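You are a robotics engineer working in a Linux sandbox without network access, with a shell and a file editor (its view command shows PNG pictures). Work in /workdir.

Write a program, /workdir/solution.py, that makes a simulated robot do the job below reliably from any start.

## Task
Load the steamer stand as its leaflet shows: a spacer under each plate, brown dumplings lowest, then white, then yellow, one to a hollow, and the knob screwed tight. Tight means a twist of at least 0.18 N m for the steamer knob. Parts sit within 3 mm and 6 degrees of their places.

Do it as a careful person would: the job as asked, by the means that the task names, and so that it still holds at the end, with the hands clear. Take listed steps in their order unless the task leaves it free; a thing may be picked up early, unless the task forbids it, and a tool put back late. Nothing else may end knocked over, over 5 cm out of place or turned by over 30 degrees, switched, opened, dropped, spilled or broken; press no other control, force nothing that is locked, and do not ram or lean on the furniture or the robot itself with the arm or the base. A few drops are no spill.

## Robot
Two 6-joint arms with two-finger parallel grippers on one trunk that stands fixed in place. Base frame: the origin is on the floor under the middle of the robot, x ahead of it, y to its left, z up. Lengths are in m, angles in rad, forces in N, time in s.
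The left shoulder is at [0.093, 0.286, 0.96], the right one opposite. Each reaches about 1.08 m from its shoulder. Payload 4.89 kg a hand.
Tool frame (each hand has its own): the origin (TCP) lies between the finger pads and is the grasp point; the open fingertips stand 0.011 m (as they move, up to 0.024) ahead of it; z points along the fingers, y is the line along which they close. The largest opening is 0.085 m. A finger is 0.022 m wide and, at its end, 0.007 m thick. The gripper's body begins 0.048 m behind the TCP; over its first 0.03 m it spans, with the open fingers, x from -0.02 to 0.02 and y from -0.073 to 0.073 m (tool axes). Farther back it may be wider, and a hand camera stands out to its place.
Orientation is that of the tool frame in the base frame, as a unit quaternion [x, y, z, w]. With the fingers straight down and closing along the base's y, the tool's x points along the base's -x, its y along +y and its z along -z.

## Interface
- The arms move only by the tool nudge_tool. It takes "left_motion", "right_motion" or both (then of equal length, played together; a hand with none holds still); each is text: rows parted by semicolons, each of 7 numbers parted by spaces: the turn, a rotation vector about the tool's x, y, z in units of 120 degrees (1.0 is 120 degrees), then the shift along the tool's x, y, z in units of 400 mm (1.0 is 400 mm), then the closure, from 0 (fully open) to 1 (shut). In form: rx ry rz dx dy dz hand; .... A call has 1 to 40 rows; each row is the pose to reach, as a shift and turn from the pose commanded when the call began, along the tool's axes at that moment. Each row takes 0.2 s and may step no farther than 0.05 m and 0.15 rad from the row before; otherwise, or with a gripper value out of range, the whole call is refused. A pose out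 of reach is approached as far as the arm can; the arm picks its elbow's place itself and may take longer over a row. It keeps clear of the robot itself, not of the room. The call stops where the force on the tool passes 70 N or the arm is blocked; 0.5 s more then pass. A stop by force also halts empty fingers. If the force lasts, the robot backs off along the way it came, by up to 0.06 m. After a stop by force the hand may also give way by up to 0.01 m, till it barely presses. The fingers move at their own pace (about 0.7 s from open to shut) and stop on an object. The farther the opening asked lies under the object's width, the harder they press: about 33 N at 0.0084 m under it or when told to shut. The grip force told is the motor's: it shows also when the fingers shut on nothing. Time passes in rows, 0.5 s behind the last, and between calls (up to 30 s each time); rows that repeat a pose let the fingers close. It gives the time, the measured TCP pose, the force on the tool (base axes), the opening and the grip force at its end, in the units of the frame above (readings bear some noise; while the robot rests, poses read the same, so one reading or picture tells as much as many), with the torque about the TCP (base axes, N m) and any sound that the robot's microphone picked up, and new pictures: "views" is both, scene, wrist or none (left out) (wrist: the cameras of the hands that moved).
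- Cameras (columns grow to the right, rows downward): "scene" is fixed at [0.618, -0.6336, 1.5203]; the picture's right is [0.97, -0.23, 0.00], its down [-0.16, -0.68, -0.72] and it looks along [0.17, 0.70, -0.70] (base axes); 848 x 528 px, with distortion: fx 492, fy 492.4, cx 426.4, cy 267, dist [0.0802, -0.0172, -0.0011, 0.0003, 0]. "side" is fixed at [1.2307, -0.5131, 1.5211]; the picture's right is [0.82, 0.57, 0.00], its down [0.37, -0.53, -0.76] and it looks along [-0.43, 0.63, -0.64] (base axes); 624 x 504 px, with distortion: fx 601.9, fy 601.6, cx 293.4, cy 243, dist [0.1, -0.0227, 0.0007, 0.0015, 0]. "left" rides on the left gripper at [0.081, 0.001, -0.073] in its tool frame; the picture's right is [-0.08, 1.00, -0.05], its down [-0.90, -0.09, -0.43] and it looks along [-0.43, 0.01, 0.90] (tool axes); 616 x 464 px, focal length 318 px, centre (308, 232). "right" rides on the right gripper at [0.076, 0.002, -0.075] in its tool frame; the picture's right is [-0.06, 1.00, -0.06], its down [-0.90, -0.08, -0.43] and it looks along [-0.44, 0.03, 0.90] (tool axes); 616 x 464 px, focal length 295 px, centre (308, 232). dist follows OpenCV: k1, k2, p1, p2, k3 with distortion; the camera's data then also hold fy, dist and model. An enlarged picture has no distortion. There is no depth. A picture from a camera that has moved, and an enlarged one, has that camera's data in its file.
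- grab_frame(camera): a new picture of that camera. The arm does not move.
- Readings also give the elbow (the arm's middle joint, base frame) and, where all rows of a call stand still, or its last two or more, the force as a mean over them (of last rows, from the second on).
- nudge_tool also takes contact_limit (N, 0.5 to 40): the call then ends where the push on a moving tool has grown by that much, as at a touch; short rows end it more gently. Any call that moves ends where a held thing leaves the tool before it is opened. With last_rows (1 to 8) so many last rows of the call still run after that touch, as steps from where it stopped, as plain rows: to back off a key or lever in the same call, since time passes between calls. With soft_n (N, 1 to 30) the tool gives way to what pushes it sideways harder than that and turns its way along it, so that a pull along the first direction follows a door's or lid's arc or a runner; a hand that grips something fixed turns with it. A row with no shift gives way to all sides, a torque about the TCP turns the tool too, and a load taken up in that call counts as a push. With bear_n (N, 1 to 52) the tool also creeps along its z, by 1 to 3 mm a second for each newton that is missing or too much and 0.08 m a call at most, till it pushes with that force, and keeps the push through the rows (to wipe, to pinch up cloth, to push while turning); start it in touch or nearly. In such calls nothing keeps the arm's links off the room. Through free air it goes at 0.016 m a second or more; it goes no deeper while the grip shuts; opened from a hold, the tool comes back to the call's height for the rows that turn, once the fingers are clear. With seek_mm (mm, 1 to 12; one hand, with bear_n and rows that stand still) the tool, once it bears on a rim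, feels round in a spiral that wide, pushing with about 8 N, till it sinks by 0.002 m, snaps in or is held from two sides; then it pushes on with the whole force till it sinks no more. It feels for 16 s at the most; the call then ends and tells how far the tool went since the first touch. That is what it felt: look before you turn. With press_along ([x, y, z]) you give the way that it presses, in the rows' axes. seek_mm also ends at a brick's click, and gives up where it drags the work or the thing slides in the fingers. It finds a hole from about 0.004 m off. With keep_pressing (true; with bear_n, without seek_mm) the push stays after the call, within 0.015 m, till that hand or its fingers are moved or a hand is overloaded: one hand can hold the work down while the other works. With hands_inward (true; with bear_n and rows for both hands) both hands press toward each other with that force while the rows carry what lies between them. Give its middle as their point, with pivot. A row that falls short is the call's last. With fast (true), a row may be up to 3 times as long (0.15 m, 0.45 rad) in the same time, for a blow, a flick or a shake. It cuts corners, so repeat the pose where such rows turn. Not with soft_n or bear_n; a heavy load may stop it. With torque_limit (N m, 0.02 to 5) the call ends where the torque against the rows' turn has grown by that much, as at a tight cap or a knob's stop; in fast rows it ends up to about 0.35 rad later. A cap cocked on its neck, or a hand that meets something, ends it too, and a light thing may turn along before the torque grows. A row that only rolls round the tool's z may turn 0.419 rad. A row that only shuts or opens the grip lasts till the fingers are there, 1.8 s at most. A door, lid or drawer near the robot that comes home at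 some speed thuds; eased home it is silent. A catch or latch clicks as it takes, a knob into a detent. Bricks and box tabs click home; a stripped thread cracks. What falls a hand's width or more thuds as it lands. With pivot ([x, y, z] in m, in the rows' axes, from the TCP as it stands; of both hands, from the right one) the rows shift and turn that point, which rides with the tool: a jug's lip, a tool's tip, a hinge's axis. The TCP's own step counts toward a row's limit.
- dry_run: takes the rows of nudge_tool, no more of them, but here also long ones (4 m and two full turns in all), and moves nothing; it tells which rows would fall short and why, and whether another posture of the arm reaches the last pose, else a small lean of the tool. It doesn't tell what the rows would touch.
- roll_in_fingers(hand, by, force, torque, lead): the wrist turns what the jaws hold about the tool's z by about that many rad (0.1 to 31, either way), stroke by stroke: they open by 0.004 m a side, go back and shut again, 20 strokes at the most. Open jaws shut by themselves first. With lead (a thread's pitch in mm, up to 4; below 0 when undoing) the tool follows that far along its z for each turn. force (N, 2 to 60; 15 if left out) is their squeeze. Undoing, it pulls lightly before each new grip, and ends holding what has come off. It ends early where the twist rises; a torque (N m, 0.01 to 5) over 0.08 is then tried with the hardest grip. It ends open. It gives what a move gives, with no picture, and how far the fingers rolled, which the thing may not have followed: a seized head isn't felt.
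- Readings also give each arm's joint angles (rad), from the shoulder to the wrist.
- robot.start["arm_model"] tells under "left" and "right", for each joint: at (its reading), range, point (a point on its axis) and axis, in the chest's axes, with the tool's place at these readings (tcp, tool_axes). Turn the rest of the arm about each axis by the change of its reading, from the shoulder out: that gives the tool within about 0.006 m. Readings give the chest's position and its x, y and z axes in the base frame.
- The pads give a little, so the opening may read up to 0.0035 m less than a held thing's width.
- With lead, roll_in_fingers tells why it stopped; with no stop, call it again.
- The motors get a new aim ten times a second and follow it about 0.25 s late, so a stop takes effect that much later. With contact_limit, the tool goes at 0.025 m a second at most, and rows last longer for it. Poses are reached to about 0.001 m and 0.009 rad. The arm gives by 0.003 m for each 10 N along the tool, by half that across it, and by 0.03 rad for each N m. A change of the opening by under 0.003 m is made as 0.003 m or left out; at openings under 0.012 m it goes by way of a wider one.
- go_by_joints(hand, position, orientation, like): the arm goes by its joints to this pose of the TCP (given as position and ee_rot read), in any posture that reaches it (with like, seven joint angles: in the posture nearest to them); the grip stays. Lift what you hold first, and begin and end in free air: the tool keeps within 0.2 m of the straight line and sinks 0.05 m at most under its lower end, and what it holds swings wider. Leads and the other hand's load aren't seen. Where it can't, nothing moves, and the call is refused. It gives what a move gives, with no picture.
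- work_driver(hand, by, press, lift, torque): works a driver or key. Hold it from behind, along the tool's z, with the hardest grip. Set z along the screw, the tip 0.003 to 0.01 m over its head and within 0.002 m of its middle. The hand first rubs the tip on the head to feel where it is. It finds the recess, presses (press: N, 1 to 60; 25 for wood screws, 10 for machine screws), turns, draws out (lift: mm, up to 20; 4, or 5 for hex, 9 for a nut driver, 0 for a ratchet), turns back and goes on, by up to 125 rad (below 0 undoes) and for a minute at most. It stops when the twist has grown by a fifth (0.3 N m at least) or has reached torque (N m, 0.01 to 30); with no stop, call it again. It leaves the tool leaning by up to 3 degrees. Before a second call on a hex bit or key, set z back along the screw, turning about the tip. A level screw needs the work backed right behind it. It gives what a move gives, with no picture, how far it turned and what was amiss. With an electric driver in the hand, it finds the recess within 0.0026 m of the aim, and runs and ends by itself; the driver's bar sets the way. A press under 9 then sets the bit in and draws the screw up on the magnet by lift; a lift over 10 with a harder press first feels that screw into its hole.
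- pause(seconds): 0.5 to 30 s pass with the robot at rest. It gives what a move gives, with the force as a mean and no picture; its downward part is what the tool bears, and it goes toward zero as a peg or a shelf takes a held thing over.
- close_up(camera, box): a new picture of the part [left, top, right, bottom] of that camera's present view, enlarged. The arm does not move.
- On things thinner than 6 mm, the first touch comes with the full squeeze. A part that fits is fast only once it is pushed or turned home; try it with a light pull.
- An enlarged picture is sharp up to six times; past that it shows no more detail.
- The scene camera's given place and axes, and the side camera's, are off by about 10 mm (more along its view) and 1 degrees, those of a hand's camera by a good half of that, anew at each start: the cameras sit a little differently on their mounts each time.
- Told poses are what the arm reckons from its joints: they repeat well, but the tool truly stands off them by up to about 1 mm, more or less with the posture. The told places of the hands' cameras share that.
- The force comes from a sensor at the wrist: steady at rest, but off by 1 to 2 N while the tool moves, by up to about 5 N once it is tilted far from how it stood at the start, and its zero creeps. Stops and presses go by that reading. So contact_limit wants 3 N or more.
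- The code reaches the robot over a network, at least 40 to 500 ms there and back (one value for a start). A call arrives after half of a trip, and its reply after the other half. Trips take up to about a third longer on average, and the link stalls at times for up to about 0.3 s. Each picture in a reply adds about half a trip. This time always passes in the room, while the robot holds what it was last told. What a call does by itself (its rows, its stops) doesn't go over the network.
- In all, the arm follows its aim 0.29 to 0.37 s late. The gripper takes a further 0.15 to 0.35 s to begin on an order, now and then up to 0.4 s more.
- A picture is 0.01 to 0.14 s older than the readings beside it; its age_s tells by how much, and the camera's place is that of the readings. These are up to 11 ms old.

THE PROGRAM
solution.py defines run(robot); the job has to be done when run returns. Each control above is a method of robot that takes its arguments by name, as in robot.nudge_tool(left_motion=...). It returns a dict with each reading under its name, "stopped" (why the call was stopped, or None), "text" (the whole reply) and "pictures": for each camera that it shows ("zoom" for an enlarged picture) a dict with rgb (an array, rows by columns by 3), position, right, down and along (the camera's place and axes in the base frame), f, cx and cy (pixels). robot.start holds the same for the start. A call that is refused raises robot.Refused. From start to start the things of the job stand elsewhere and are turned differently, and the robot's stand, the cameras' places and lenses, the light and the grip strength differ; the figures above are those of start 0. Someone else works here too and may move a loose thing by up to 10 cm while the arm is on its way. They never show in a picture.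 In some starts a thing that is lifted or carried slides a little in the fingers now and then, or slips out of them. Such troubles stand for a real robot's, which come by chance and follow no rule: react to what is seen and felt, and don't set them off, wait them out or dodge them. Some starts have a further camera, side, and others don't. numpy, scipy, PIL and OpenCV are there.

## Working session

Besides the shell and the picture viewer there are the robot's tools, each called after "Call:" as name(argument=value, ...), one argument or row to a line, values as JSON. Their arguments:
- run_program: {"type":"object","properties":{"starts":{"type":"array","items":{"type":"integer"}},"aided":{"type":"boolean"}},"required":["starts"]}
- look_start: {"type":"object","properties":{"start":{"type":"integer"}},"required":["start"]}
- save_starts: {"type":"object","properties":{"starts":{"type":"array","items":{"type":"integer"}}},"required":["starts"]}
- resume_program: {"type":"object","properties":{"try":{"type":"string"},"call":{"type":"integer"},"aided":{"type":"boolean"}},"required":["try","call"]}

Start 0 reads:
time_s: 0.0
left_position: [0.6401, 0.4263, 1.0524]
left_ee_rot: [0.0, 1.0, 0.0, 0.0]
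left_ft_force: [0.0, 0.0, 0.0]
left_ft_torque: [0.0, 0.0, 0.0]
left_finger_gap: 0.0853
left_finger_force: 0.1
left_joint angles: [-0.244, 0.192, 0.0, 1.592, 1.784, 1.571, -0.244]
left_elbow: [0.1398, 0.4329, 1.3771]
right_position: [0.5472, -0.1216, 1.0191]
right_ee_rot: [0.0, 1.0, 0.0, 0.0]
right_ft_force: [0.0, 0.0, 0.0]
right_ft_torque: [0.0, 0.0, 0.0]
right_finger_gap: 0.0853
right_finger_force: 0.0
right_joint angles: [0.312, 0.192, 0.0, 1.681, 1.873, 1.571, 0.312]
right_elbow: [0.135, -0.3881, 1.377]
chest position: [0.0, 0.0, 0.96]
chest axes: [[1.0, 0.0002, 0.0], [-0.0002, 1.0, 0.0], [0.0, 0.0, 1.0]]
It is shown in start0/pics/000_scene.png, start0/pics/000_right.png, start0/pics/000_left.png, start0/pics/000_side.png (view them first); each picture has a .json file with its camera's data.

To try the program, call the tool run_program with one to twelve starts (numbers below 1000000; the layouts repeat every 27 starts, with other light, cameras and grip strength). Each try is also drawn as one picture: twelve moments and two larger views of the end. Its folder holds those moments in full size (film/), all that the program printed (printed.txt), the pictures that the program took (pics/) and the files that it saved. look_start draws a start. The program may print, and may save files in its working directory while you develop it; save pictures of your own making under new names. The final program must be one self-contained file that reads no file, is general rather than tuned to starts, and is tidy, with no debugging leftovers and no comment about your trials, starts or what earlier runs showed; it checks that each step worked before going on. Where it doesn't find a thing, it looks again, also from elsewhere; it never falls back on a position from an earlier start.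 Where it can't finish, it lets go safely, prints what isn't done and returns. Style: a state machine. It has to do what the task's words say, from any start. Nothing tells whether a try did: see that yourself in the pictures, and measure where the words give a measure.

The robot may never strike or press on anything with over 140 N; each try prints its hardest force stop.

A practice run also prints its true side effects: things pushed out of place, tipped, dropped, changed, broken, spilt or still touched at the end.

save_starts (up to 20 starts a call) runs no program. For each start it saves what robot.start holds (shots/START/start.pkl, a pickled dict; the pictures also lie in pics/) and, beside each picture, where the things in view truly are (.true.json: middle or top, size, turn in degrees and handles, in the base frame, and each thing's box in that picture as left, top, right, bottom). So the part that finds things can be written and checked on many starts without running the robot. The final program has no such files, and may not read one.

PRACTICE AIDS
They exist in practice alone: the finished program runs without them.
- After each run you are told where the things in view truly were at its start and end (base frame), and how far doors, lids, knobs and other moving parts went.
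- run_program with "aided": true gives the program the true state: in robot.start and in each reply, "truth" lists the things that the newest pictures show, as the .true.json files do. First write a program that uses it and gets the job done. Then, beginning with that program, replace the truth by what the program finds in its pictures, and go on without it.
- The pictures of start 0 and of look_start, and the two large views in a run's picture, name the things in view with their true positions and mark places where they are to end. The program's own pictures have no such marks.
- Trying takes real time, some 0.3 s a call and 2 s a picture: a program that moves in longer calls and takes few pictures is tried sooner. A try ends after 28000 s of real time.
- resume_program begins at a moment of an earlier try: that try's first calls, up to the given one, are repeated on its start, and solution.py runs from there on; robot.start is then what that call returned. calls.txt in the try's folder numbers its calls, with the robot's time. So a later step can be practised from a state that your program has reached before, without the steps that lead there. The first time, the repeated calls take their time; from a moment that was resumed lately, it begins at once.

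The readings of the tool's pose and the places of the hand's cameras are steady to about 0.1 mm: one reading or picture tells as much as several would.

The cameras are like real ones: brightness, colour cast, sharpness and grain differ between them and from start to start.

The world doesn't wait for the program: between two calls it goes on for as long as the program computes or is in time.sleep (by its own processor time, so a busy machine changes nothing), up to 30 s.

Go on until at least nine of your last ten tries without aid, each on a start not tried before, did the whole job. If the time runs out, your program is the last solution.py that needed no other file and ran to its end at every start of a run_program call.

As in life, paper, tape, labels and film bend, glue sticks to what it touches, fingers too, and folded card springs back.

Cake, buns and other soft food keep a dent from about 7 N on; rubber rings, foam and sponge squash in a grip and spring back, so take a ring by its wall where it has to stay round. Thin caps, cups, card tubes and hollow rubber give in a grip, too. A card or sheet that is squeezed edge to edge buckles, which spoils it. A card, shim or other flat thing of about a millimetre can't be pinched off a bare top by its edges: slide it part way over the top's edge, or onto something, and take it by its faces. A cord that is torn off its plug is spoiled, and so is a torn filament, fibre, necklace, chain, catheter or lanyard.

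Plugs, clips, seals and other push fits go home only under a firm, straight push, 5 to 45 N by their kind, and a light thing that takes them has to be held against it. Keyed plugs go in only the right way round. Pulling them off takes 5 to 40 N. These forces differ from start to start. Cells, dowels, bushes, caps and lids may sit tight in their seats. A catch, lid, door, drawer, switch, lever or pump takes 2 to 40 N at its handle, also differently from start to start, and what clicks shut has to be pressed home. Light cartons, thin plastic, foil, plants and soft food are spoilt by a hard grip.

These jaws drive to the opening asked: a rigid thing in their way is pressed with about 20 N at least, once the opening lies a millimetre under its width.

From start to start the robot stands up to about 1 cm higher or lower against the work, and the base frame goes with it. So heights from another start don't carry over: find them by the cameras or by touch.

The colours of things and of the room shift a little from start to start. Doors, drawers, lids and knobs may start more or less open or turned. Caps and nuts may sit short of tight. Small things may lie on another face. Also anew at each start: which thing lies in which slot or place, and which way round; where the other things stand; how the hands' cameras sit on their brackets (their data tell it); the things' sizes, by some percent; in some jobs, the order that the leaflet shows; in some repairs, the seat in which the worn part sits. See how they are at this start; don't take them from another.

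```bash
cd /workdir; ls -laR . | head -50; for f in start0/pics/*.json; do echo $f; cat $f; echo; done; nproc; free -g; python3 -V
```

```text
.:
total 16
drwxr-xr-x  4 agent agent 4096 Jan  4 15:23 .
drwxr-xr-x 22 root  root  4096 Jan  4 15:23 ..
drwxr-xr-x  2 agent agent 4096 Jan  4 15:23 pics
drwxr-xr-x  3 agent agent 4096 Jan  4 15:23 start0

./pics:
total 8
drwxr-xr-x 2 agent agent 4096 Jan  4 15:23 .
drwxr-xr-x 4 agent agent 4096 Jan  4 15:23 ..

./start0:
total 12
drwxr-xr-x 3 agent agent 4096 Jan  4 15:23 .
drwxr-xr-x 4 agent agent 4096 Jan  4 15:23 ..
drwxr-xr-x 2 agent agent 4096 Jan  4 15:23 pics

./start0/pics:
total 1936
drwxr-xr-x 2 agent agent   4096 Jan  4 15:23 .
drwxr-xr-x 3 agent agent   4096 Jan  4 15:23 ..
-rw-r--r-- 1 agent agent    197 Jan  1  1970 000_left.json
-rw-r--r-- 1 agent agent 395017 Jan  1  1970 000_left.png
-rw-r--r-- 1 agent agent    198 Jan  1  1970 000_right.json
-rw-r--r-- 1 agent agent 446179 Jan  1  1970 000_right.png
-rw-r--r-- 1 agent agent    277 Jan  1  1970 000_scene.json
-rw-r--r-- 1 agent agent 655192 Jan  1  1970 000_scene.png
-rw-r--r-- 1 agent agent    271 Jan  1  1970 000_side.json
-rw-r--r-- 1 agent agent 457706 Jan  1  1970 000_side.png
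start0/pics/000_left.json
{"position": [0.5587, 0.4273, 1.1256], "right": [0.0791, 0.9957, 0.0485], "down": [0.8979, -0.0923, 0.4303], "along": [0.433, 0.0095, -0.9013], "f": 318.0, "cx": 308.0, "cy": 232.0, "age_s": 0.022}
start0/pics/000_right.json
{"position": [0.4716, -0.1195, 1.0947], "right": [0.0564, 0.9964, 0.0632], "down": [0.8975, -0.0783, 0.434], "along": [0.4374, 0.0323, -0.8986], "f": 294.9, "cx": 308.0, "cy": 232.0, "age_s": 0.044}
start0/pics/000_scene.json
{"position": [0.618, -0.6336, 1.5203], "right": [0.9724, -0.2334, 0.0], "down": [-0.1622, -0.6759, -0.7189], "along": [0.1678, 0.6991, -0.6951], "f": 492.0, "cx": 426.4, "cy": 267.0, "fy": 492.4, "dist": [0.0802, -0.0172, -0.0011, 0.0003, 0], "model": "radial", "age_s": 0.015}
start0/pics/000_side.json
{"position": [1.2307, -0.5131, 1.5211], "right": [0.8243, 0.5661, 0.0], "down": [0.3651, -0.5317, -0.7642], "along": [-0.4326, 0.63, -0.6449], "f": 601.9, "cx": 293.4, "cy": 243.0, "fy": 601.6, "dist": [0.1, -0.0227, 0.0007, 0.0015, 0], "model": "radial", "age_s": 0.014}
2
               total        used        free      shared  buff/cache   available
Mem:               3           0           3           0           0           3
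Swap:              0           0           0
Python 3.13.15
```

View /workdir/start0/pics/000_scene.png

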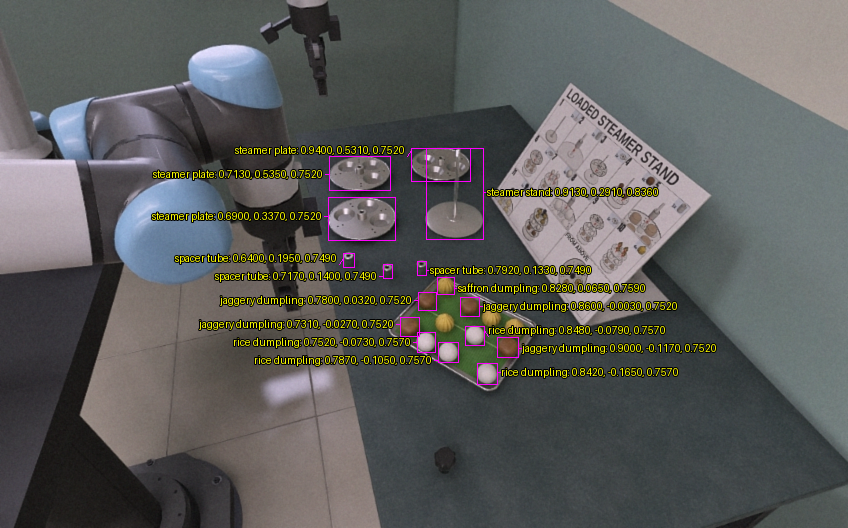

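View /workdir/start0/pics/000_right.png

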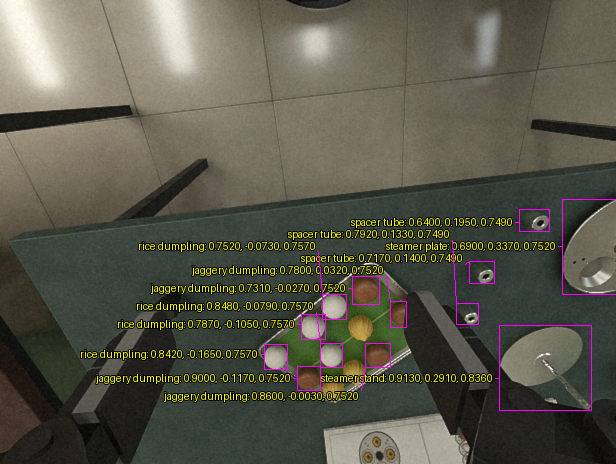

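View /workdir/start0/pics/000_left.png

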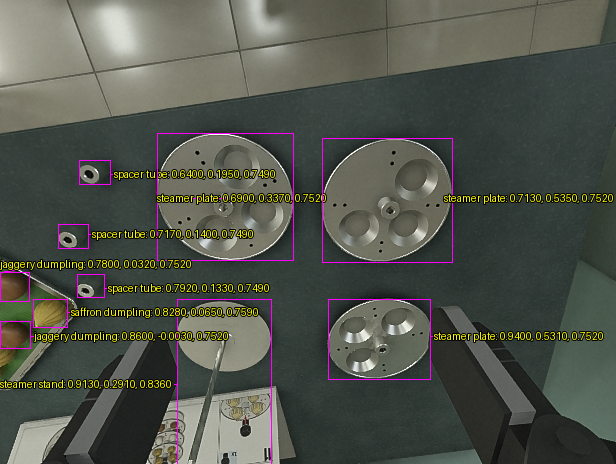

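View /workdir/start0/pics/000_side.png

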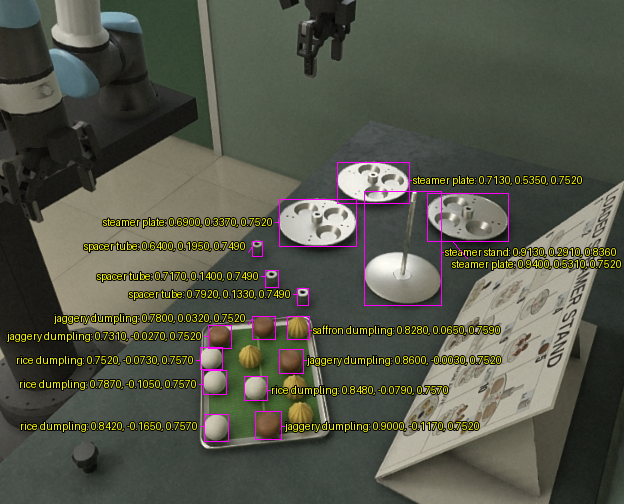

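Call:
save_starts(
  starts=[0,1,2,3,4,5,6,7,8,9,10,11,12,13],
)

```text
shots/0: start.pkl, pics/000_scene.true.json, pics/000_right.true.json, pics/000_left.true.json, pics/000_side.true.json
shots/1: start.pkl, pics/000_scene.true.json, pics/000_right.true.json, pics/000_left.true.json, pics/000_side.true.json
shots/2: start.pkl, pics/000_scene.true.json, pics/000_right.true.json, pics/000_left.true.json, pics/000_side.true.json
shots/3: start.pkl, pics/000_scene.true.json, pics/000_right.true.json, pics/000_left.true.json, pics/000_side.true.json
shots/4: start.pkl, pics/000_scene.true.json, pics/000_right.true.json, pics/000_left.true.json, pics/000_side.true.json
shots/5: start.pkl, pics/000_scene.true.json, pics/000_right.true.json, pics/000_left.true.json, pics/000_side.true.json
shots/6: start.pkl, pics/000_scene.true.json, pics/000_right.true.json, pics/000_left.true.json, pics/000_side.true.json
shots/7: start.pkl, pics/000_scene.true.json, pics/000_right.true.json, pics/000_left.true.json, pics/000_side.true.json
shots/8: start.pkl, pics/000_scene.true.json, pics/000_right.true.json, pics/000_left.true.json, pics/000_side.true.json
shots/9: start.pkl, pics/000_scene.true.json, pics/000_right.true.json, pics/000_left.true.json, pics/000_side.true.json
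shots/10: start.pkl, pics/000_scene.true.json, pics/000_right.true.json, pics/000_left.true.json, pics/000_side.true.json
shots/11: start.pkl, pics/000_scene.true.json, pics/000_right.true.json, pics/000_left.true.json, pics/000_side.true.json
shots/12: start.pkl, pics/000_scene.true.json, pics/000_right.true.json, pics/000_left.true.json, pics/000_side.true.json
shots/13: start.pkl, pics/000_scene.true.json, pics/000_right.true.json, pics/000_left.true.json, pics/000_side.true.json
```

```bash
cd /workdir; ls -R shots/0; cat shots/0/pics/*scene.true.json; pip list 2>/dev/null
```

```text
shots/0:
pics
start.pkl

shots/0/pics:
000_left.json
000_left.png
000_left.true.json
000_right.json
000_right.png
000_right.true.json
000_scene.json
000_scene.png
000_scene.true.json
000_side.json
000_side.png
000_side.true.json
{"time_s": 0.0, "things": [{"name": "steamer stand", "centre": [0.913, 0.291, 0.836], "size": [0.142, 0.142, 0.2], "yaw": 92.0, "tilt": 0, "foot_top_z": [0.736, 0.936], "box": [426, 148, 483, 239]}, {"name": "spacer tube", "centre": [0.64, 0.195, 0.749], "size": [0.021, 0.021, 0.025], "yaw": 140.0, "tilt": 0, "foot_top_z": [0.736, 0.761], "box": [343, 253, 354, 267]}, {"name": "steamer plate", "centre": [0.69, 0.337, 0.752], "size": [0.164, 0.164, 0.032], "yaw": -26.0, "tilt": 0, "foot_top_z": [0.736, 0.768], "box": [328, 197, 395, 240]}, {"name": "jaggery dumpling", "centre": [0.86, -0.003, 0.752], "size": [0.038, 0.038, 0.023], "yaw": -68.0, "tilt": 0, "foot_top_z": [0.74, 0.763], "box": [460, 297, 479, 316]}, {"name": "jaggery dumpling", "centre": [0.9, -0.117, 0.752], "size": [0.038, 0.038, 0.023], "yaw": -178.0, "tilt": 0, "foot_top_z": [0.74, 0.763], "box": [497, 337, 518, 357]}, {"name": "jaggery dumpling", "centre": [0.731, -0.027, 0.752], "size": [0.038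, 0.038, 0.023], "yaw": 135.0, "tilt": 0, "foot_top_z": [0.74, 0.763], "box": [400, 317, 419, 336]}, {"name": "jaggery dumpling", "centre": [0.78, 0.032, 0.752], "size": [0.038, 0.038, 0.023], "yaw": -32.0, "tilt": 0, "foot_top_z": [0.74, 0.763], "box": [418, 292, 436, 310]}, {"name": "spacer tube", "centre": [0.717, 0.14, 0.749], "size": [0.021, 0.021, 0.025], "yaw": 36.0, "tilt": 0, "foot_top_z": [0.736, 0.761], "box": [383, 264, 392, 278]}, {"name": "steamer plate", "centre": [0.713, 0.535, 0.752], "size": [0.164, 0.164, 0.032], "yaw": -51.0, "tilt": 0, "foot_top_z": [0.736, 0.768], "box": [329, 156, 390, 190]}, {"name": "rice dumpling", "centre": [0.842, -0.165, 0.757], "size": [0.035, 0.035, 0.033], "yaw": -95.0, "tilt": 0, "foot_top_z": [0.74, 0.773], "box": [477, 363, 497, 384]}, {"name": "rice dumpling", "centre": [0.787, -0.105, 0.757], "size": [0.035, 0.035, 0.033], "yaw": -91.0, "tilt": 0, "foot_top_z": [0.74, 0.773], "box": [438, 342, 458, 362]}, {"name": "rice dumpling", "centre": [0.848, -0.079, 0.757], "size": [0.035, 0.035, 0.033], "yaw": 147.0, "tilt": 0, "foot_top_z": [0.74, 0.773], "box": [465, 326, 484, 345]}, {"name": "rice dumpling", "centre": [0.752, -0.073, 0.757], "size": [0.035, 0.035, 0.033], "yaw": 80.0, "tilt": 0, "foot_top_z": [0.74, 0.773], "box": [417, 332, 435, 352]}, {"name": "spacer tube", "centre": [0.792, 0.133, 0.749], "size": [0.021, 0.021, 0.025], "yaw": 79.0, "tilt": 0, "foot_top_z": [0.736, 0.761], "box": [417, 261, 426, 275]}, {"name": "steamer plate", "centre": [0.94, 0.531, 0.752], "size": [0.164, 0.164, 0.032], "yaw": 143.0, "tilt": 0, "foot_top_z": [0.736, 0.768], "box": [411, 148, 470, 181]}, {"name": "saffron dumpling", "centre": [0.828, 0.065, 0.759], "size": [0.038, 0.038, 0.038], "yaw": -11.0, "tilt": 0, "foot_top_z": [0.74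, 0.778], "box": [437, 277, 454, 294]}]}
```

Call:
save_starts(
  starts=[14,15,16,17,18,19,20,21,22,23,24,25,26],
)

```text
shots/14: start.pkl, pics/000_scene.true.json, pics/000_right.true.json, pics/000_left.true.json, pics/000_side.true.json
shots/15: start.pkl, pics/000_scene.true.json, pics/000_right.true.json, pics/000_left.true.json, pics/000_side.true.json
shots/16: start.pkl, pics/000_scene.true.json, pics/000_right.true.json, pics/000_left.true.json, pics/000_side.true.json
shots/17: start.pkl, pics/000_scene.true.json, pics/000_right.true.json, pics/000_left.true.json, pics/000_side.true.json
shots/18: start.pkl, pics/000_scene.true.json, pics/000_right.true.json, pics/000_left.true.json, pics/000_side.true.json
shots/19: start.pkl, pics/000_scene.true.json, pics/000_right.true.json, pics/000_left.true.json, pics/000_side.true.json
shots/20: start.pkl, pics/000_scene.true.json, pics/000_right.true.json, pics/000_left.true.json, pics/000_side.true.json
shots/21: start.pkl, pics/000_scene.true.json, pics/000_right.true.json, pics/000_left.true.json, pics/000_side.true.json
shots/22: start.pkl, pics/000_scene.true.json, pics/000_right.true.json, pics/000_left.true.json, pics/000_side.true.json
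shots/23: start.pkl, pics/000_scene.true.json, pics/000_right.true.json, pics/000_left.true.json, pics/000_side.true.json
shots/24: start.pkl, pics/000_scene.true.json, pics/000_right.true.json, pics/000_left.true.json, pics/000_side.true.json
shots/25: start.pkl, pics/000_scene.true.json, pics/000_right.true.json, pics/000_left.true.json, pics/000_side.true.json
shots/26: start.pkl, pics/000_scene.true.json, pics/000_right.true.json, pics/000_left.true.json, pics/000_side.true.json
```

```bash
cd /workdir; python3 -c "
import pickle,cv2,scipy,numpy
print(cv2.__version__,scipy.__version__,numpy.__version__)
s=pickle.load(open('shots/0/start.pkl','rb'))
for k,v in s.items():
    if k=='pictures':
        for c,p in v.items(): print(c,{a:(b if a!='rgb' else b.shape) for a,b in p.items()})
    else: print(k,v)
"; python3 -c "import torch"; python3 -c "import sklearn"; python3 -c "import matplotlib"; python3 -c "import numba"; which gcc
```

```text
4.12.0 1.16.1 2.3.5
stopped None
text time_s: 0.0
left_position: [0.6401, 0.4263, 1.0524]
left_ee_rot: [0.0, 1.0, 0.0, 0.0]
left_ft_force: [0.0, 0.0, 0.0]
left_ft_torque: [0.0, 0.0, 0.0]
left_finger_gap: 0.0853
left_finger_force: 0.1
left_joint angles: [-0.244, 0.192, 0.0, 1.592, 1.784, 1.571, -0.244]
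left_elbow: [0.1398, 0.4329, 1.3771]
right_position: [0.5472, -0.1216, 1.0191]
right_ee_rot: [0.0, 1.0, 0.0, 0.0]
right_ft_force: [0.0, 0.0, 0.0]
right_ft_torque: [0.0, 0.0, 0.0]
right_finger_gap: 0.0853
right_finger_force: 0.0
right_joint angles: [0.312, 0.192, 0.0, 1.681, 1.873, 1.571, 0.312]
right_elbow: [0.135, -0.3881, 1.377]
chest position: [0.0, 0.0, 0.96]
chest axes: [[1.0, 0.0002, 0.0], [-0.0002, 1.0, 0.0], [0.0, 0.0, 1.0]]
time_s 0.0
left_position [0.6401, 0.4263, 1.0524]
left_ee_rot [0.0, 1.0, 0.0, 0.0]
left_ft_force [0.0, 0.0, 0.0]
left_ft_torque [0.0, 0.0, 0.0]
left_finger_gap 0.0853
left_finger_force 0.1
left_joint angles [-0.244, 0.192, 0.0, 1.592, 1.784, 1.571, -0.244]
left_elbow [0.1398, 0.4329, 1.3771]
right_position [0.5472, -0.1216, 1.0191]
right_ee_rot [0.0, 1.0, 0.0, 0.0]
right_ft_force [0.0, 0.0, 0.0]
right_ft_torque [0.0, 0.0, 0.0]
right_finger_gap 0.0853
right_finger_force 0.0
right_joint angles [0.312, 0.192, 0.0, 1.681, 1.873, 1.571, 0.312]
right_elbow [0.135, -0.3881, 1.377]
chest position [0.0, 0.0, 0.96]
chest axes [[1.0, 0.0002, 0.0], [-0.0002, 1.0, 0.0], [0.0, 0.0, 1.0]]
scene {'position': array([ 0.618 , -0.6336,  1.5203]), 'right': array([ 0.9724, -0.2334,  0.    ]), 'down': array([-0.1622, -0.6759, -0.7189]), 'along': array([ 0.1678,  0.6991, -0.6951]), 'f': 492.0, 'cx': 426.4, 'cy': 267.0, 'fy': 492.4, 'dist': array([ 0.0802, -0.0172, -0.0011,  0.0003,  0.    ]), 'model': 'radial', 'age_s': 0.015, 'rgb': (528, 848, 3)}
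right {'position': array([ 0.4716, -0.1195,  1.0947]), 'right': array([0.0564, 0.9964, 0.0632]), 'down': array([ 0.8975, -0.0783,  0.434 ]), 'along': array([ 0.4374,  0.0323, -0.8986]), 'f': 294.9, 'cx': 308.0, 'cy': 232.0, 'age_s': 0.044, 'rgb': (464, 616, 3)}
left {'position': array([0.5587, 0.4273, 1.1256]), 'right': array([0.0791, 0.9957, 0.0485]), 'down': array([ 0.8979, -0.0923,  0.4303]), 'along': array([ 0.433 ,  0.0095, -0.9013]), 'f': 318.0, 'cx': 308.0, 'cy': 232.0, 'age_s': 0.022, 'rgb': (464, 616, 3)}
side {'position': array([ 1.2307, -0.5131,  1.5211]), 'right': array([0.8243, 0.5661, 0.    ]), 'down': array([ 0.3651, -0.5317, -0.7642]), 'along': array([-0.4326,  0.63  , -0.6449]), 'f': 601.9, 'cx': 293.4, 'cy': 243.0, 'fy': 601.6, 'dist': array([ 0.1   , -0.0227,  0.0007,  0.0015,  0.    ]), 'model': 'radial', 'age_s': 0.014, 'rgb': (504, 624, 3)}
arm_model {'left': {'at': [-0.24382, 0.19234, 0.0, 1.59139, 1.7839, 1.57097, -0.24365], 'range': [[-2.96706, 2.96706], [-1.65806, 1.95477], [0.0, 0.0], [0.03491, 2.86234], [-1.15192, 4.76475], [-2.96706, 2.96706], [-3.05433, 3.05433]], 'point': [[0.06, 0.42, 0.0], [0.0933, 0.2861, 0.0], [0.0933, 0.2861, 0.0], [0.1405, 0.4328, 0.4172], [0.5124, 0.5253, 0.3343], [0.543, 0.4021, 0.3343], [0.6401, 0.4263, 0.2344]], 'axis': [[0.0, 0.0, -1.0], [-0.2414, 0.9704, 0.0], [0.0, 0.0, 0.0], [-0.2414, 0.9704, 0.0], [0.2414, -0.9704, 0.0], [0.9704, 0.2415, 0.0002], [-0.0002, -0.0001, 1.0]], 'slides': [False, False, False, False, False, False, False], 'tcp': [0.6401, 0.4263, 0.0923], 'tool_axes': [[-1.0, -0.0002, -0.0002], [-0.0002, 1.0, 0.0001], [0.0002, 0.0001, -1.0]]}, 'right': {'at': [0.31241, 0.19129, 0.0, 1.68058, 1.87239, 1.57045, 0.31241], 'range': [[-2.96706, 2.96706], [-1.65806, 1.95477], [0.0, 0.0], [0.03491, 2.86234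], [-1.15192, 4.76475], [-2.96706, 2.96706], [-3.05433, 3.05433]], 'point': [[0.06, -0.42, 0.0], [0.0176, -0.2887, 0.0], [0.0176, -0.2887, 0.0], [0.1347, -0.3885, 0.4173], [0.491, -0.2734, 0.301], [0.4519, -0.1526, 0.301], [0.5471, -0.1218, 0.2011]], 'axis': [[0.0, 0.0, 1.0], [-0.3074, 0.9516, 0.0], [0.0, 0.0, 0.0], [-0.3074, 0.9516, 0.0], [0.3074, -0.9516, 0.0], [-0.9516, -0.3074, -0.0005], [0.0004, 0.0006, -1.0]], 'slides': [False, False, False, False, False, False, False], 'tcp': [0.5472, -0.1217, 0.0591], 'tool_axes': [[-1.0, -0.0001, -0.0004], [-0.0001, 1.0, 0.0006], [0.0004, 0.0006, -1.0]]}}Traceback (most recent call last):
  File "<string>", line 1, in <module>
    import torch
ModuleNotFoundError: No module named 'torch'
Traceback (most recent call last):
  File "<string>", line 1, in <module>
    import sklearn
ModuleNotFoundError: No module named 'sklearn'
Traceback (most recent call last):
  File "<string>", line 1, in <module>
    import matplotlib
ModuleNotFoundError: No module named 'matplotlib'
Traceback (most recent call last):
  File "<string>", line 1, in <module>
    import numba
ModuleNotFoundError: No module named 'numba'
which: no gcc in (/usr/local/sbin:/usr/local/bin:/usr/sbin:/usr/bin:/sbin:/bin)
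```

```bash
cd /workdir; mkdir -p dev; cat > dev/common.py <<'E'
import json,glob,pickle,numpy as np,cv2,os
def truth(s):
    T={}
    for f in glob.glob(f'/workdir/shots/{s}/pics/*.true.json'):
        for t in json.load(open(f))['things']:
            k=(t['name'],tuple(t.get('centre',t.get('top',[]))))
            T[k]=t
    return list(T.values())
def start(s): return pickle.load(open(f'/workdir/shots/{s}/start.pkl','rb'))
def sheet(ims,cols,w,path):
    out=[]
    h=max(int(i.shape[0]*w/i.shape[1]) for i in ims)
    for i in ims:
        r=cv2.resize(i,(w,int(i.shape[0]*w/i.shape[1])),interpolation=cv2.INTER_AREA)
        if r.ndim==2: r=np.dstack([r]*3)
        c=np.zeros((h,w,3),np.uint8);c[:r.shape[0]]=r;out.append(c)
    while len(out)%cols: out.append(np.zeros((h,w,3),np.uint8))
    cv2.imwrite(path,np.vstack([np.hstack(out[i:i+cols]) for i in range(0,len(out),cols)]))
E
cd dev; python3 -c "
from common import *
for s in range(27):
    T=truth(s); st=start(s)
    print('== ',s, list(st['pictures']), st['left_position'],st['right_position'], st['pictures']['scene']['position'],[p['rgb'].shape[:2] for p in st['pictures'].values()])
    for t in sorted(T,key=lambda t:t['name']):
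        if 'dumpling' in t['name']: continue
        print('  ',{k:v for k,v in t.items() if k not in('box','tilt')})
    for n in ['jaggery','rice','saffron']:
        d=[t for t in T if n in t['name']]
        print('  ',n,len(d),d[0]['size'] if d else '', d[0]['foot_top_z'] if d else '')
" | cut -c1-200 | head -150
python3 -c "
from common import *
ims=[cv2.imread(f'/workdir/shots/{s}/pics/000_scene.png') for s in range(27)]
sheet(ims[:9],3,640,'/workdir/pics/s0.png');sheet(ims[9:18],3,640,'/workdir/pics/s1.png');sheet(ims[18:],3,640,'/workdir/pics/s2.png')
"
```

```text
==  0 ['scene', 'right', 'left', 'side'] [0.6401, 0.4263, 1.0524] [0.5472, -0.1216, 1.0191] [ 0.618  -0.6336  1.5203] [(528, 848), (464, 616), (464, 616), (504, 624)]
   {'name': 'spacer tube', 'centre': [0.64, 0.195, 0.749], 'size': [0.021, 0.021, 0.025], 'yaw': 140.0, 'foot_top_z': [0.736, 0.761]}
   {'name': 'spacer tube', 'centre': [0.717, 0.14, 0.749], 'size': [0.021, 0.021, 0.025], 'yaw': 36.0, 'foot_top_z': [0.736, 0.761]}
   {'name': 'spacer tube', 'centre': [0.792, 0.133, 0.749], 'size': [0.021, 0.021, 0.025], 'yaw': 79.0, 'foot_top_z': [0.736, 0.761]}
   {'name': 'steamer plate', 'centre': [0.69, 0.337, 0.752], 'size': [0.164, 0.164, 0.032], 'yaw': -26.0, 'foot_top_z': [0.736, 0.768]}
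   {'name': 'steamer plate', 'centre': [0.713, 0.535, 0.752], 'size': [0.164, 0.164, 0.032], 'yaw': -51.0, 'foot_top_z': [0.736, 0.768]}
   {'name': 'steamer plate', 'centre': [0.94, 0.531, 0.752], 'size': [0.164, 0.164, 0.032], 'yaw': 143.0, 'foot_top_z': [0.736, 0.768]}
   {'name': 'steamer stand', 'centre': [0.913, 0.291, 0.836], 'size': [0.142, 0.142, 0.2], 'yaw': 92.0, 'foot_top_z': [0.736, 0.936]}
   jaggery 4 [0.038, 0.038, 0.023] [0.74, 0.763]
   rice 4 [0.035, 0.035, 0.033] [0.74, 0.773]
   saffron 1 [0.038, 0.038, 0.038] [0.74, 0.778]
==  1 ['scene', 'right', 'left', 'side'] [0.5448, 0.1317, 1.0819] [0.6081, -0.3178, 1.0752] [0.6546 0.7791 1.522 ] [(528, 848), (464, 616), (464, 616), (504, 624)]
   {'name': 'spacer tube', 'centre': [0.595, -0.229, 0.755], 'size': [0.021, 0.021, 0.026], 'yaw': 95.0, 'foot_top_z': [0.742, 0.768]}
   {'name': 'spacer tube', 'centre': [0.618, -0.061, 0.755], 'size': [0.021, 0.021, 0.026], 'yaw': 126.0, 'foot_top_z': [0.742, 0.768]}
   {'name': 'spacer tube', 'centre': [0.704, -0.027, 0.755], 'size': [0.021, 0.021, 0.026], 'yaw': -171.0, 'foot_top_z': [0.742, 0.768]}
   {'name': 'steamer plate', 'centre': [0.743, 0.146, 0.758], 'size': [0.166, 0.166, 0.032], 'yaw': -50.0, 'foot_top_z': [0.742, 0.774]}
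   {'name': 'steamer plate', 'centre': [0.759, 0.33, 0.758], 'size': [0.166, 0.166, 0.032], 'yaw': -50.0, 'foot_top_z': [0.742, 0.774]}
   {'name': 'steamer plate', 'centre': [1.015, 0.297, 0.758], 'size': [0.166, 0.166, 0.032], 'yaw': 61.0, 'foot_top_z': [0.742, 0.774]}
   {'name': 'steamer stand', 'centre': [0.964, 0.037, 0.844], 'size': [0.144, 0.144, 0.203], 'yaw': -7.0, 'foot_top_z': [0.742, 0.946]}
   jaggery 4 [0.039, 0.039, 0.024] [0.746, 0.77]
   rice 4 [0.036, 0.036, 0.034] [0.746, 0.78]
   saffron 1 [0.038, 0.038, 0.039] [0.746, 0.785]
==  2 ['scene', 'right', 'left', 'side'] [0.689, 0.2899, 1.0138] [0.623, -0.3901, 1.067] [ 1.0916 -0.4922  1.5811] [(528, 848), (464, 616), (464, 616), (504, 624)]
   {'name': 'spacer tube', 'centre': [0.913, -0.114, 0.745], 'size': [0.02, 0.02, 0.024], 'yaw': -155.0, 'foot_top_z': [0.733, 0.757]}
   {'name': 'spacer tube', 'centre': [0.66, -0.388, 0.745], 'size': [0.02, 0.02, 0.024], 'yaw': -146.0, 'foot_top_z': [0.733, 0.757]}
   {'name': 'spacer tube', 'centre': [0.958, -0.304, 0.745], 'size': [0.02, 0.02, 0.024], 'yaw': 123.0, 'foot_top_z': [0.733, 0.757]}
   {'name': 'steamer plate', 'centre': [0.681, 0.131, 0.748], 'size': [0.155, 0.155, 0.03], 'yaw': 175.0, 'foot_top_z': [0.733, 0.763]}
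   {'name': 'steamer plate', 'centre': [0.719, 0.38, 0.748], 'size': [0.155, 0.155, 0.03], 'yaw': -69.0, 'foot_top_z': [0.733, 0.763]}
   {'name': 'steamer plate', 'centre': [0.879, 0.269, 0.748], 'size': [0.155, 0.155, 0.03], 'yaw': -51.0, 'foot_top_z': [0.733, 0.763]}
   {'name': 'steamer stand', 'centre': [0.848, 0.023, 0.828], 'size': [0.134, 0.134, 0.189], 'yaw': 90.0, 'foot_top_z': [0.733, 0.922]}
   jaggery 4 [0.036, 0.036, 0.022] [0.737, 0.759]
   rice 4 [0.034, 0.034, 0.031] [0.737, 0.768]
   saffron 1 [0.036, 0.036, 0.036] [0.737, 0.773]
==  3 ['scene', 'right', 'left', 'side'] [0.5545, 0.0818, 1.016] [0.5331, -0.413, 1.001] [ 0.5226 -0.6164  1.7347] [(528, 848), (464, 616), (464, 616), (504, 624)]
   {'name': 'spacer tube', 'centre': [0.79, -0.582, 0.75], 'size': [0.02, 0.02, 0.024], 'yaw': 111.0, 'foot_top_z': [0.738, 0.762]}
   {'name': 'spacer tube', 'centre': [0.982, -0.331, 0.75], 'size': [0.02, 0.02, 0.024], 'yaw': 151.0, 'foot_top_z': [0.738, 0.762]}
   {'name': 'spacer tube', 'centre': [0.897, -0.142, 0.75], 'size': [0.02, 0.02, 0.024], 'yaw': -152.0, 'foot_top_z': [0.738, 0.762]}
   {'name': 'steamer plate', 'centre': [0.764, 0.118, 0.753], 'size': [0.155, 0.155, 0.03], 'yaw': -71.0, 'foot_top_z': [0.738, 0.768]}
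   {'name': 'steamer plate', 'centre': [0.89, 0.358, 0.753], 'size': [0.155, 0.155, 0.03], 'yaw': 41.0, 'foot_top_z': [0.738, 0.768]}
   {'name': 'steamer plate', 'centre': [1.004, 0.172, 0.753], 'size': [0.155, 0.155, 0.03], 'yaw': 160.0, 'foot_top_z': [0.738, 0.768]}
   {'name': 'steamer stand', 'centre': [0.713, -0.12, 0.833], 'size': [0.134, 0.134, 0.189], 'yaw': 115.0, 'foot_top_z': [0.738, 0.928]}
   jaggery 4 [0.036, 0.036, 0.022] [0.742, 0.764]
   rice 4 [0.034, 0.034, 0.031] [0.742, 0.773]
   saffron 1 [0.036, 0.036, 0.036] [0.742, 0.778]
==  4 ['scene', 'right', 'left', 'side'] [0.6805, 0.2819, 1.0073] [0.6404, -0.186, 0.9928] [ 0.3682 -0.9927  1.5683] [(528, 848), (464, 616), (464, 616), (504, 624)]
   {'name': 'spacer tube', 'centre': [0.887, -0.045, 0.759], 'size': [0.019, 0.019, 0.022], 'yaw': -166.0, 'foot_top_z': [0.748, 0.77]}
   {'name': 'spacer tube', 'centre': [0.667, -0.024, 0.759], 'size': [0.019, 0.019, 0.022], 'yaw': -100.0, 'foot_top_z': [0.748, 0.77]}
   {'name': 'spacer tube', 'centre': [0.664, -0.075, 0.759], 'size': [0.019, 0.019, 0.022], 'yaw': 96.0, 'foot_top_z': [0.748, 0.77]}
   {'name': 'steamer plate', 'centre': [0.805, 0.275, 0.762], 'size': [0.144, 0.144, 0.028], 'yaw': 61.0, 'foot_top_z': [0.748, 0.776]}
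   {'name': 'steamer plate', 'centre': [0.804, 0.521, 0.762], 'size': [0.144, 0.144, 0.028], 'yaw': -52.0, 'foot_top_z': [0.748, 0.776]}
   {'name': 'steamer plate', 'centre': [1.028, 0.296, 0.762], 'size': [0.144, 0.144, 0.028], 'yaw': -16.0, 'foot_top_z': [0.748, 0.776]}
   {'name': 'steamer stand', 'centre': [0.794, 0.045, 0.836], 'size': [0.124, 0.124, 0.176], 'yaw': -5.0, 'foot_top_z': [0.748, 0.924]}
   jaggery 4 [0.033, 0.033, 0.02] [0.752, 0.772]
   rice 4 [0.031, 0.031, 0.029] [0.752, 0.781]
   saffron 1 [0.033, 0.033, 0.033] [0.752, 0.785]
==  5 ['scene', 'right', 'left', 'side'] [0.5341, 0.3149, 1.045] [0.5426, -0.1419, 0.979] [0.3339 1.0754 1.3958] [(528, 848), (464, 616), (464, 616), (504, 624)]
   {'name': 'spacer tube', 'centre': [0.729, 0.195, 0.745], 'size': [0.018, 0.018, 0.022], 'yaw': 73.0, 'foot_top_z': [0.734, 0.756]}
   {'name': 'spacer tube', 'centre': [0.924, -0.194, 0.745], 'size': [0.018, 0.018, 0.022], 'yaw': 4.0, 'foot_top_z': [0.734, 0.756]}
   {'name': 'spacer tube', 'centre': [0.679, 0.289, 0.745], 'size': [0.018, 0.018, 0.022], 'yaw': 179.0, 'foot_top_z': [0.734, 0.756]}
   {'name': 'steamer plate', 'centre': [0.683, 0.423, 0.748], 'size': [0.143, 0.143, 0.028], 'yaw': -44.0, 'foot_top_z': [0.734, 0.762]}
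   {'name': 'steamer plate', 'centre': [0.652, 0.704, 0.748], 'size': [0.143, 0.143, 0.028], 'yaw': -68.0, 'foot_top_z': [0.734, 0.762]}
   {'name': 'steamer plate', 'centre': [0.966, 0.576, 0.748], 'size': [0.143, 0.143, 0.028], 'yaw': -83.0, 'foot_top_z': [0.734, 0.762]}
   {'name': 'steamer stand', 'centre': [0.82, 0.221, 0.822], 'size': [0.124, 0.124, 0.175], 'yaw': -104.0, 'foot_top_z': [0.734, 0.909]}
   jaggery 4 [0.033, 0.033, 0.02] [0.738, 0.759]
   rice 4 [0.031, 0.031, 0.029] [0.738, 0.767]
   saffron 1 [0.033, 0.033, 0.033] [0.738, 0.772]
==  6 ['scene', 'right', 'left', 'side'] [0.5345, 0.1668, 1.0496] [0.6797, -0.372, 1.02] [0.3921 0.8248 1.3759] [(528, 848), (464, 616), (464, 616), (504, 624)]
   {'name': 'spacer tube', 'centre': [0.641, -0.221, 0.751], 'size': [0.021, 0.021, 0.025], 'yaw': -73.0, 'foot_top_z': [0.739, 0.764]}
   {'name': 'spacer tube', 'centre': [0.619, -0.118, 0.751], 'size': [0.021, 0.021, 0.025], 'yaw': -133.0, 'foot_top_z': [0.739, 0.764]}
   {'name': 'spacer tube', 'centre': [0.682, -0.03, 0.751], 'size': [0.021, 0.021, 0.025], 'yaw': 44.0, 'foot_top_z': [0.739, 0.764]}
   {'name': 'steamer plate', 'centre': [0.712, 0.226, 0.754], 'size': [0.161, 0.161, 0.031], 'yaw': -47.0, 'foot_top_z': [0.739, 0.77]}
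   {'name': 'steamer plate', 'centre': [0.663, 0.421, 0.754], 'size': [0.161, 0.161, 0.031], 'yaw': -50.0, 'foot_top_z': [0.739, 0.77]}
   {'name': 'steamer plate', 'centre': [0.871, 0.32, 0.754], 'size': [0.161, 0.161, 0.031], 'yaw': -45.0, 'foot_top_z': [0.739, 0.77]}
   {'name': 'steamer stand', 'centre': [0.812, 0.062, 0.837], 'size': [0.139, 0.139, 0.197], 'yaw': -8.0, 'foot_top_z': [0.739, 0.936]}
   jaggery 4 [0.037, 0.037, 0.023] [0.743, 0.766]
   rice 4 [0.035, 0.035, 0.032] [0.743, 0.775]
   saffron 1 [0.037, 0.037, 0.037] [0.743, 0.78]
==  7 ['scene', 'right', 'left', 'side'] [0.6533, 0.2264, 1.0699] [0.6134, -0.2632, 1.0552] [0.4973 0.8485 1.4029] [(528, 848), (464, 616), (464, 616), (504, 624)]
   {'name': 'spacer tube', 'centre': [0.611, -0.089, 0.751], 'size': [0.019, 0.019, 0.023], 'yaw': 47.0, 'foot_top_z': [0.739, 0.762]}
   {'name': 'spacer tube', 'centre': [0.829, 0.073, 0.751], 'size': [0.019, 0.019, 0.023], 'yaw': 173.0, 'foot_top_z': [0.739, 0.762]}
   {'name': 'spacer tube', 'centre': [0.626, -0.186, 0.751], 'size': [0.019, 0.019, 0.023], 'yaw': 95.0, 'foot_top_z': [0.739, 0.762]}
   {'name': 'steamer plate', 'centre': [0.744, 0.241, 0.754], 'size': [0.15, 0.15, 0.029], 'yaw': -40.0, 'foot_top_z': [0.739, 0.768]}
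   {'name': 'steamer plate', 'centre': [0.723, 0.454, 0.754], 'size': [0.15, 0.15, 0.029], 'yaw': -59.0, 'foot_top_z': [0.739, 0.768]}
   {'name': 'steamer plate', 'centre': [0.915, 0.365, 0.754], 'size': [0.15, 0.15, 0.029], 'yaw': -65.0, 'foot_top_z': [0.739, 0.768]}
   {'name': 'steamer stand', 'centre': [0.961, 0.091, 0.831], 'size': [0.129, 0.129, 0.183], 'yaw': -47.0, 'foot_top_z': [0.739, 0.922]}
   jaggery 4 [0.035, 0.035, 0.021] [0.743, 0.764]
   rice 4 [0.032, 0.032, 0.03] [0.743, 0.773]
   saffron 1 [0.034, 0.034, 0.035] [0.743, 0.778]
==  8 ['scene', 'right', 'left', 'side'] [0.5227, 0.2024, 1.0658] [0.6105, -0.295, 1.0774] [ 0.6037 -0.5482  1.6391] [(528, 848), (464, 616), (464, 616), (504, 624)]
   {'name': 'spacer tube', 'centre': [0.682, -0.377, 0.761], 'size': [0.021, 0.021, 0.025], 'yaw': 119.0, 'foot_top_z': [0.748, 0.773]}
   {'name': 'spacer tube', 'centre': [0.7, -0.222, 0.761], 'size': [0.021, 0.021, 0.025], 'yaw': 17.0, 'foot_top_z': [0.748, 0.773]}
   {'name': 'spacer tube', 'centre': [0.833, -0.419, 0.761], 'size': [0.021, 0.021, 0.025], 'yaw': 151.0, 'foot_top_z': [0.748, 0.773]}
   {'name': 'steamer plate', 'centre': [0.715, 0.032, 0.764], 'size': [0.16, 0.16, 0.031], 'yaw': -141.0, 'foot_top_z': [0.748, 0.779]}
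   {'name': 'steamer plate', 'centre': [0.694, 0.351, 0.764], 'size': [0.16, 0.16, 0.031], 'yaw': -42.0, 'foot_top_z': [0.748, 0.779]}
   {'name': 'steamer plate', 'centre': [0.874, 0.298, 0.764], 'size': [0.16, 0.16, 0.031], 'yaw': -61.0, 'foot_top_z': [0.748, 0.779]}
   {'name': 'steamer stand', 'centre': [0.941, 0.045, 0.846], 'size': [0.138, 0.138, 0.195], 'yaw': 121.0, 'foot_top_z': [0.748, 0.943]}
   jaggery 4 [0.037, 0.037, 0.023] [0.752, 0.775]
   rice 4 [0.035, 0.035, 0.032] [0.752, 0.784]
   saffron 1 [0.037, 0.037, 0.037] [0.752, 0.789]
==  9 ['scene', 'right', 'left', 'side'] [0.6135, 0.1429, 1.0483] [0.6408, -0.4265, 1.0355] [ 0.3205 -1.1234  1.5331] [(528, 848), (464, 616), (464, 616), (504, 624)]
   {'name': 'spacer tube', 'centre': [0.827, -0.132, 0.747], 'size': [0.02, 0.02, 0.024], 'yaw': -1.0, 'foot_top_z': [0.735, 0.759]}
   {'name': 'spacer tube', 'centre': [0.723, -0.386, 0.747], 'size': [0.02, 0.02, 0.024], 'yaw': -112.0, 'foot_top_z': [0.735, 0.759]}
   {'name': 'spacer tube', 'centre': [0.683, -0.111, 0.747], 'size': [0.02, 0.02, 0.024], 'yaw': 12.0, 'foot_top_z': [0.735, 0.759]}
   {'name': 'steamer plate', 'centre': [0.741, 0.097, 0.75], 'size': [0.156, 0.156, 0.03], 'yaw': -39.0, 'foot_top_z': [0.735, 0.765]}
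   {'name': 'steamer plate', 'centre': [0.718, 0.3, 0.75], 'size': [0.156, 0.156, 0.03], 'yaw': -53.0, 'foot_top_z': [0.735, 0.765]}
   {'name': 'steamer plate', 'centre': [0.922, 0.188, 0.75], 'size': [0.156, 0.156, 0.03], 'yaw': -48.0, 'foot_top_z': [0.735, 0.765]}
   {'name': 'steamer stand', 'centre': [0.937, -0.051, 0.83], 'size': [0.135, 0.135, 0.191], 'yaw': 17.0, 'foot_top_z': [0.735, 0.926]}
   jaggery 4 [0.036, 0.036, 0.022] [0.739, 0.761]
   rice 4 [0.034, 0.034, 0.031] [0.739, 0.77]
   saffron 1 [0.036, 0.036, 0.036] [0.739, 0.775]
==  10 ['scene', 'right', 'left', 'side'] [0.5552, 0.0777, 1.0922] [0.6711, -0.3643, 1.0427] [0.5484 0.4575 1.657 ] [(528, 848), (464, 616), (464, 616), (504, 624)]
   {'name': 'spacer tube', 'centre': [0.646, -0.406, 0.759], 'size': [0.021, 0.021, 0.025], 'yaw': -120.0, 'foot_top_z': [0.747, 0.771]}
   {'name': 'spacer tube', 'centre': [0.681, -0.471, 0.759], 'size': [0.021, 0.021, 0.025], 'yaw': 37.0, 'foot_top_z': [0.747, 0.771]}
   {'name': 'spacer tube', 'centre': [0.969, -0.198, 0.759], 'size': [0.021, 0.021, 0.025], 'yaw': 124.0, 'foot_top_z': [0.747, 0.771]}
   {'name': 'steamer plate', 'centre': [0.727, 0.085, 0.762], 'size': [0.16, 0.16, 0.031], 'yaw': -66.0, 'foot_top_z': [0.747, 0.778]}
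   {'name': 'steamer plate', 'centre': [0.754, 0.275, 0.762], 'size': [0.16, 0.16, 0.031], 'yaw': -62.0, 'foot_top_z': [0.747, 0.778]}
   {'name': 'steamer plate', 'centre': [0.949, 0.2, 0.762], 'size': [0.16, 0.16, 0.031], 'yaw': -49.0, 'foot_top_z': [0.747, 0.778]}
   {'name': 'steamer stand', 'centre': [0.963, -0.04, 0.845], 'size': [0.139, 0.139, 0.196], 'yaw': 60.0, 'foot_top_z': [0.747, 0.943]}
   jaggery 4 [0.037, 0.037, 0.023] [0.751, 0.773]
   rice 4 [0.035, 0.035, 0.032] [0.751, 0.783]
   saffron 1 [0.037, 0.037, 0.037] [0.751, 0.788]
==  11 ['scene', 'right', 'left', 'side'] [0.67, 0.1404, 0.9749] [0.5976, -0.3184, 1.013] [ 0.4258 -0.9019  1.7699] [(528, 848), (464, 616), (464, 616), (504, 624)]
   {'name': 'spacer tube', 'centre': [0.712, -0.326, 0.744], 'size': [0.022, 0.022, 0.026], 'yaw': -80.0, 'foot_top_z': [0.731, 0.757]}
   {'name': 'spacer tube', 'centre': [0.647, -0.432, 0.744], 'size': [0.022, 0.022, 0.026], 'yaw': 68.0, 'foot_top_z': [0.731, 0.757]}
   {'name': 'spacer tube', 'centre': [0.713, -0.054, 0.744], 'size': [0.022, 0.022, 0.026], 'yaw': -83.0, 'foot_top_z': [0.731, 0.757]}
   {'name': 'steamer plate', 'centre': [0.698, 0.177, 0.747], 'size': [0.167, 0.167, 0.032], 'yaw': -59.0, 'foot_top_z': [0.731, 0.764]}
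   {'name': 'steamer plate', 'centre': [0.76, 0.399, 0.747], 'size': [0.167, 0.167, 0.032], 'yaw': -63.0, 'foot_top_z': [0.731, 0.764]}
   {'name': 'steamer plate', 'centre': [0.888, 0.261, 0.747], 'size': [0.167, 0.167, 0.032], 'yaw': -51.0, 'foot_top_z': [0.731, 0.764]}
   {'name': 'steamer stand', 'centre': [0.856, 0.005, 0.833], 'size': [0.144, 0.144, 0.204], 'yaw': -90.0, 'foot_top_z': [0.731, 0.935]}
   jaggery 4 [0.039, 0.039, 0.024] [0.735, 0.759]
   rice 4 [0.036, 0.036, 0.034] [0.735, 0.769]
   saffron 1 [0.038, 0.038, 0.039] [0.735, 0.774]
==  12 ['scene', 'right', 'left', 'side'] [0.6212, 0.2401, 1.0274] [0.5119, -0.2275, 1.0135] [ 0.4511 -0.6798  1.5628] [(528, 848), (464, 616), (464, 616), (504, 624)]
   {'name': 'spacer tube', 'centre': [0.642, -0.039, 0.749], 'size': [0.019, 0.019, 0.023], 'yaw': -57.0, 'foot_top_z': [0.738, 0.76]}
   {'name': 'spacer tube', 'centre': [0.895, -0.471, 0.749], 'size': [0.019, 0.019, 0.023], 'yaw': 174.0, 'foot_top_z': [0.738, 0.76]}
   {'name': 'spacer tube', 'centre': [0.664, 0.042, 0.749], 'size': [0.019, 0.019, 0.023], 'yaw': -157.0, 'foot_top_z': [0.738, 0.76]}
   {'name': 'steamer plate', 'centre': [0.728, 0.141, 0.752], 'size': [0.145, 0.145, 0.028], 'yaw': -16.0, 'foot_top_z': [0.738, 0.766]}
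   {'name': 'steamer plate', 'centre': [0.749, 0.38, 0.752], 'size': [0.145, 0.145, 0.028], 'yaw': -29.0, 'foot_top_z': [0.738, 0.766]}
   {'name': 'steamer plate', 'centre': [1.035, 0.308, 0.752], 'size': [0.145, 0.145, 0.028], 'yaw': -74.0, 'foot_top_z': [0.738, 0.766]}
   {'name': 'steamer stand', 'centre': [0.941, 0.113, 0.827], 'size': [0.126, 0.126, 0.178], 'yaw': 139.0, 'foot_top_z': [0.738, 0.915]}
   jaggery 4 [0.034, 0.034, 0.021] [0.742, 0.762]
   rice 4 [0.031, 0.031, 0.029] [0.742, 0.771]
   saffron 1 [0.033, 0.033, 0.034] [0.742, 0.775]
==  13 ['scene', 'right', 'left', 'side'] [0.5417, 0.1449, 1.0855] [0.6886, -0.303, 1.0119] [0.6234 0.8243 1.5435] [(528, 848), (464, 616), (464, 616), (504, 624)]
   {'name': 'spacer tube', 'centre': [0.932, -0.298, 0.75], 'size': [0.021, 0.021, 0.025], 'yaw': 178.0, 'foot_top_z': [0.738, 0.763]}
   {'name': 'spacer tube', 'centre': [0.634, 0.03, 0.75], 'size': [0.021, 0.021, 0.025], 'yaw': -170.0, 'foot_top_z': [0.738, 0.763]}
   {'name': 'spacer tube', 'centre': [0.601, -0.339, 0.75], 'size': [0.021, 0.021, 0.025], 'yaw': -178.0, 'foot_top_z': [0.738, 0.763]}
   {'name': 'steamer plate', 'centre': [0.701, 0.197, 0.754], 'size': [0.165, 0.165, 0.032], 'yaw': -51.0, 'foot_top_z': [0.738, 0.769]}
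   {'name': 'steamer plate', 'centre': [0.912, 0.448, 0.754], 'size': [0.165, 0.165, 0.032], 'yaw': 13.0, 'foot_top_z': [0.738, 0.769]}
   {'name': 'steamer plate', 'centre': [0.946, 0.198, 0.754], 'size': [0.165, 0.165, 0.032], 'yaw': -77.0, 'foot_top_z': [0.738, 0.769]}Exception ignored on flushing sys.stdout:
BrokenPipeError: [Errno 32] Broken pipe
```

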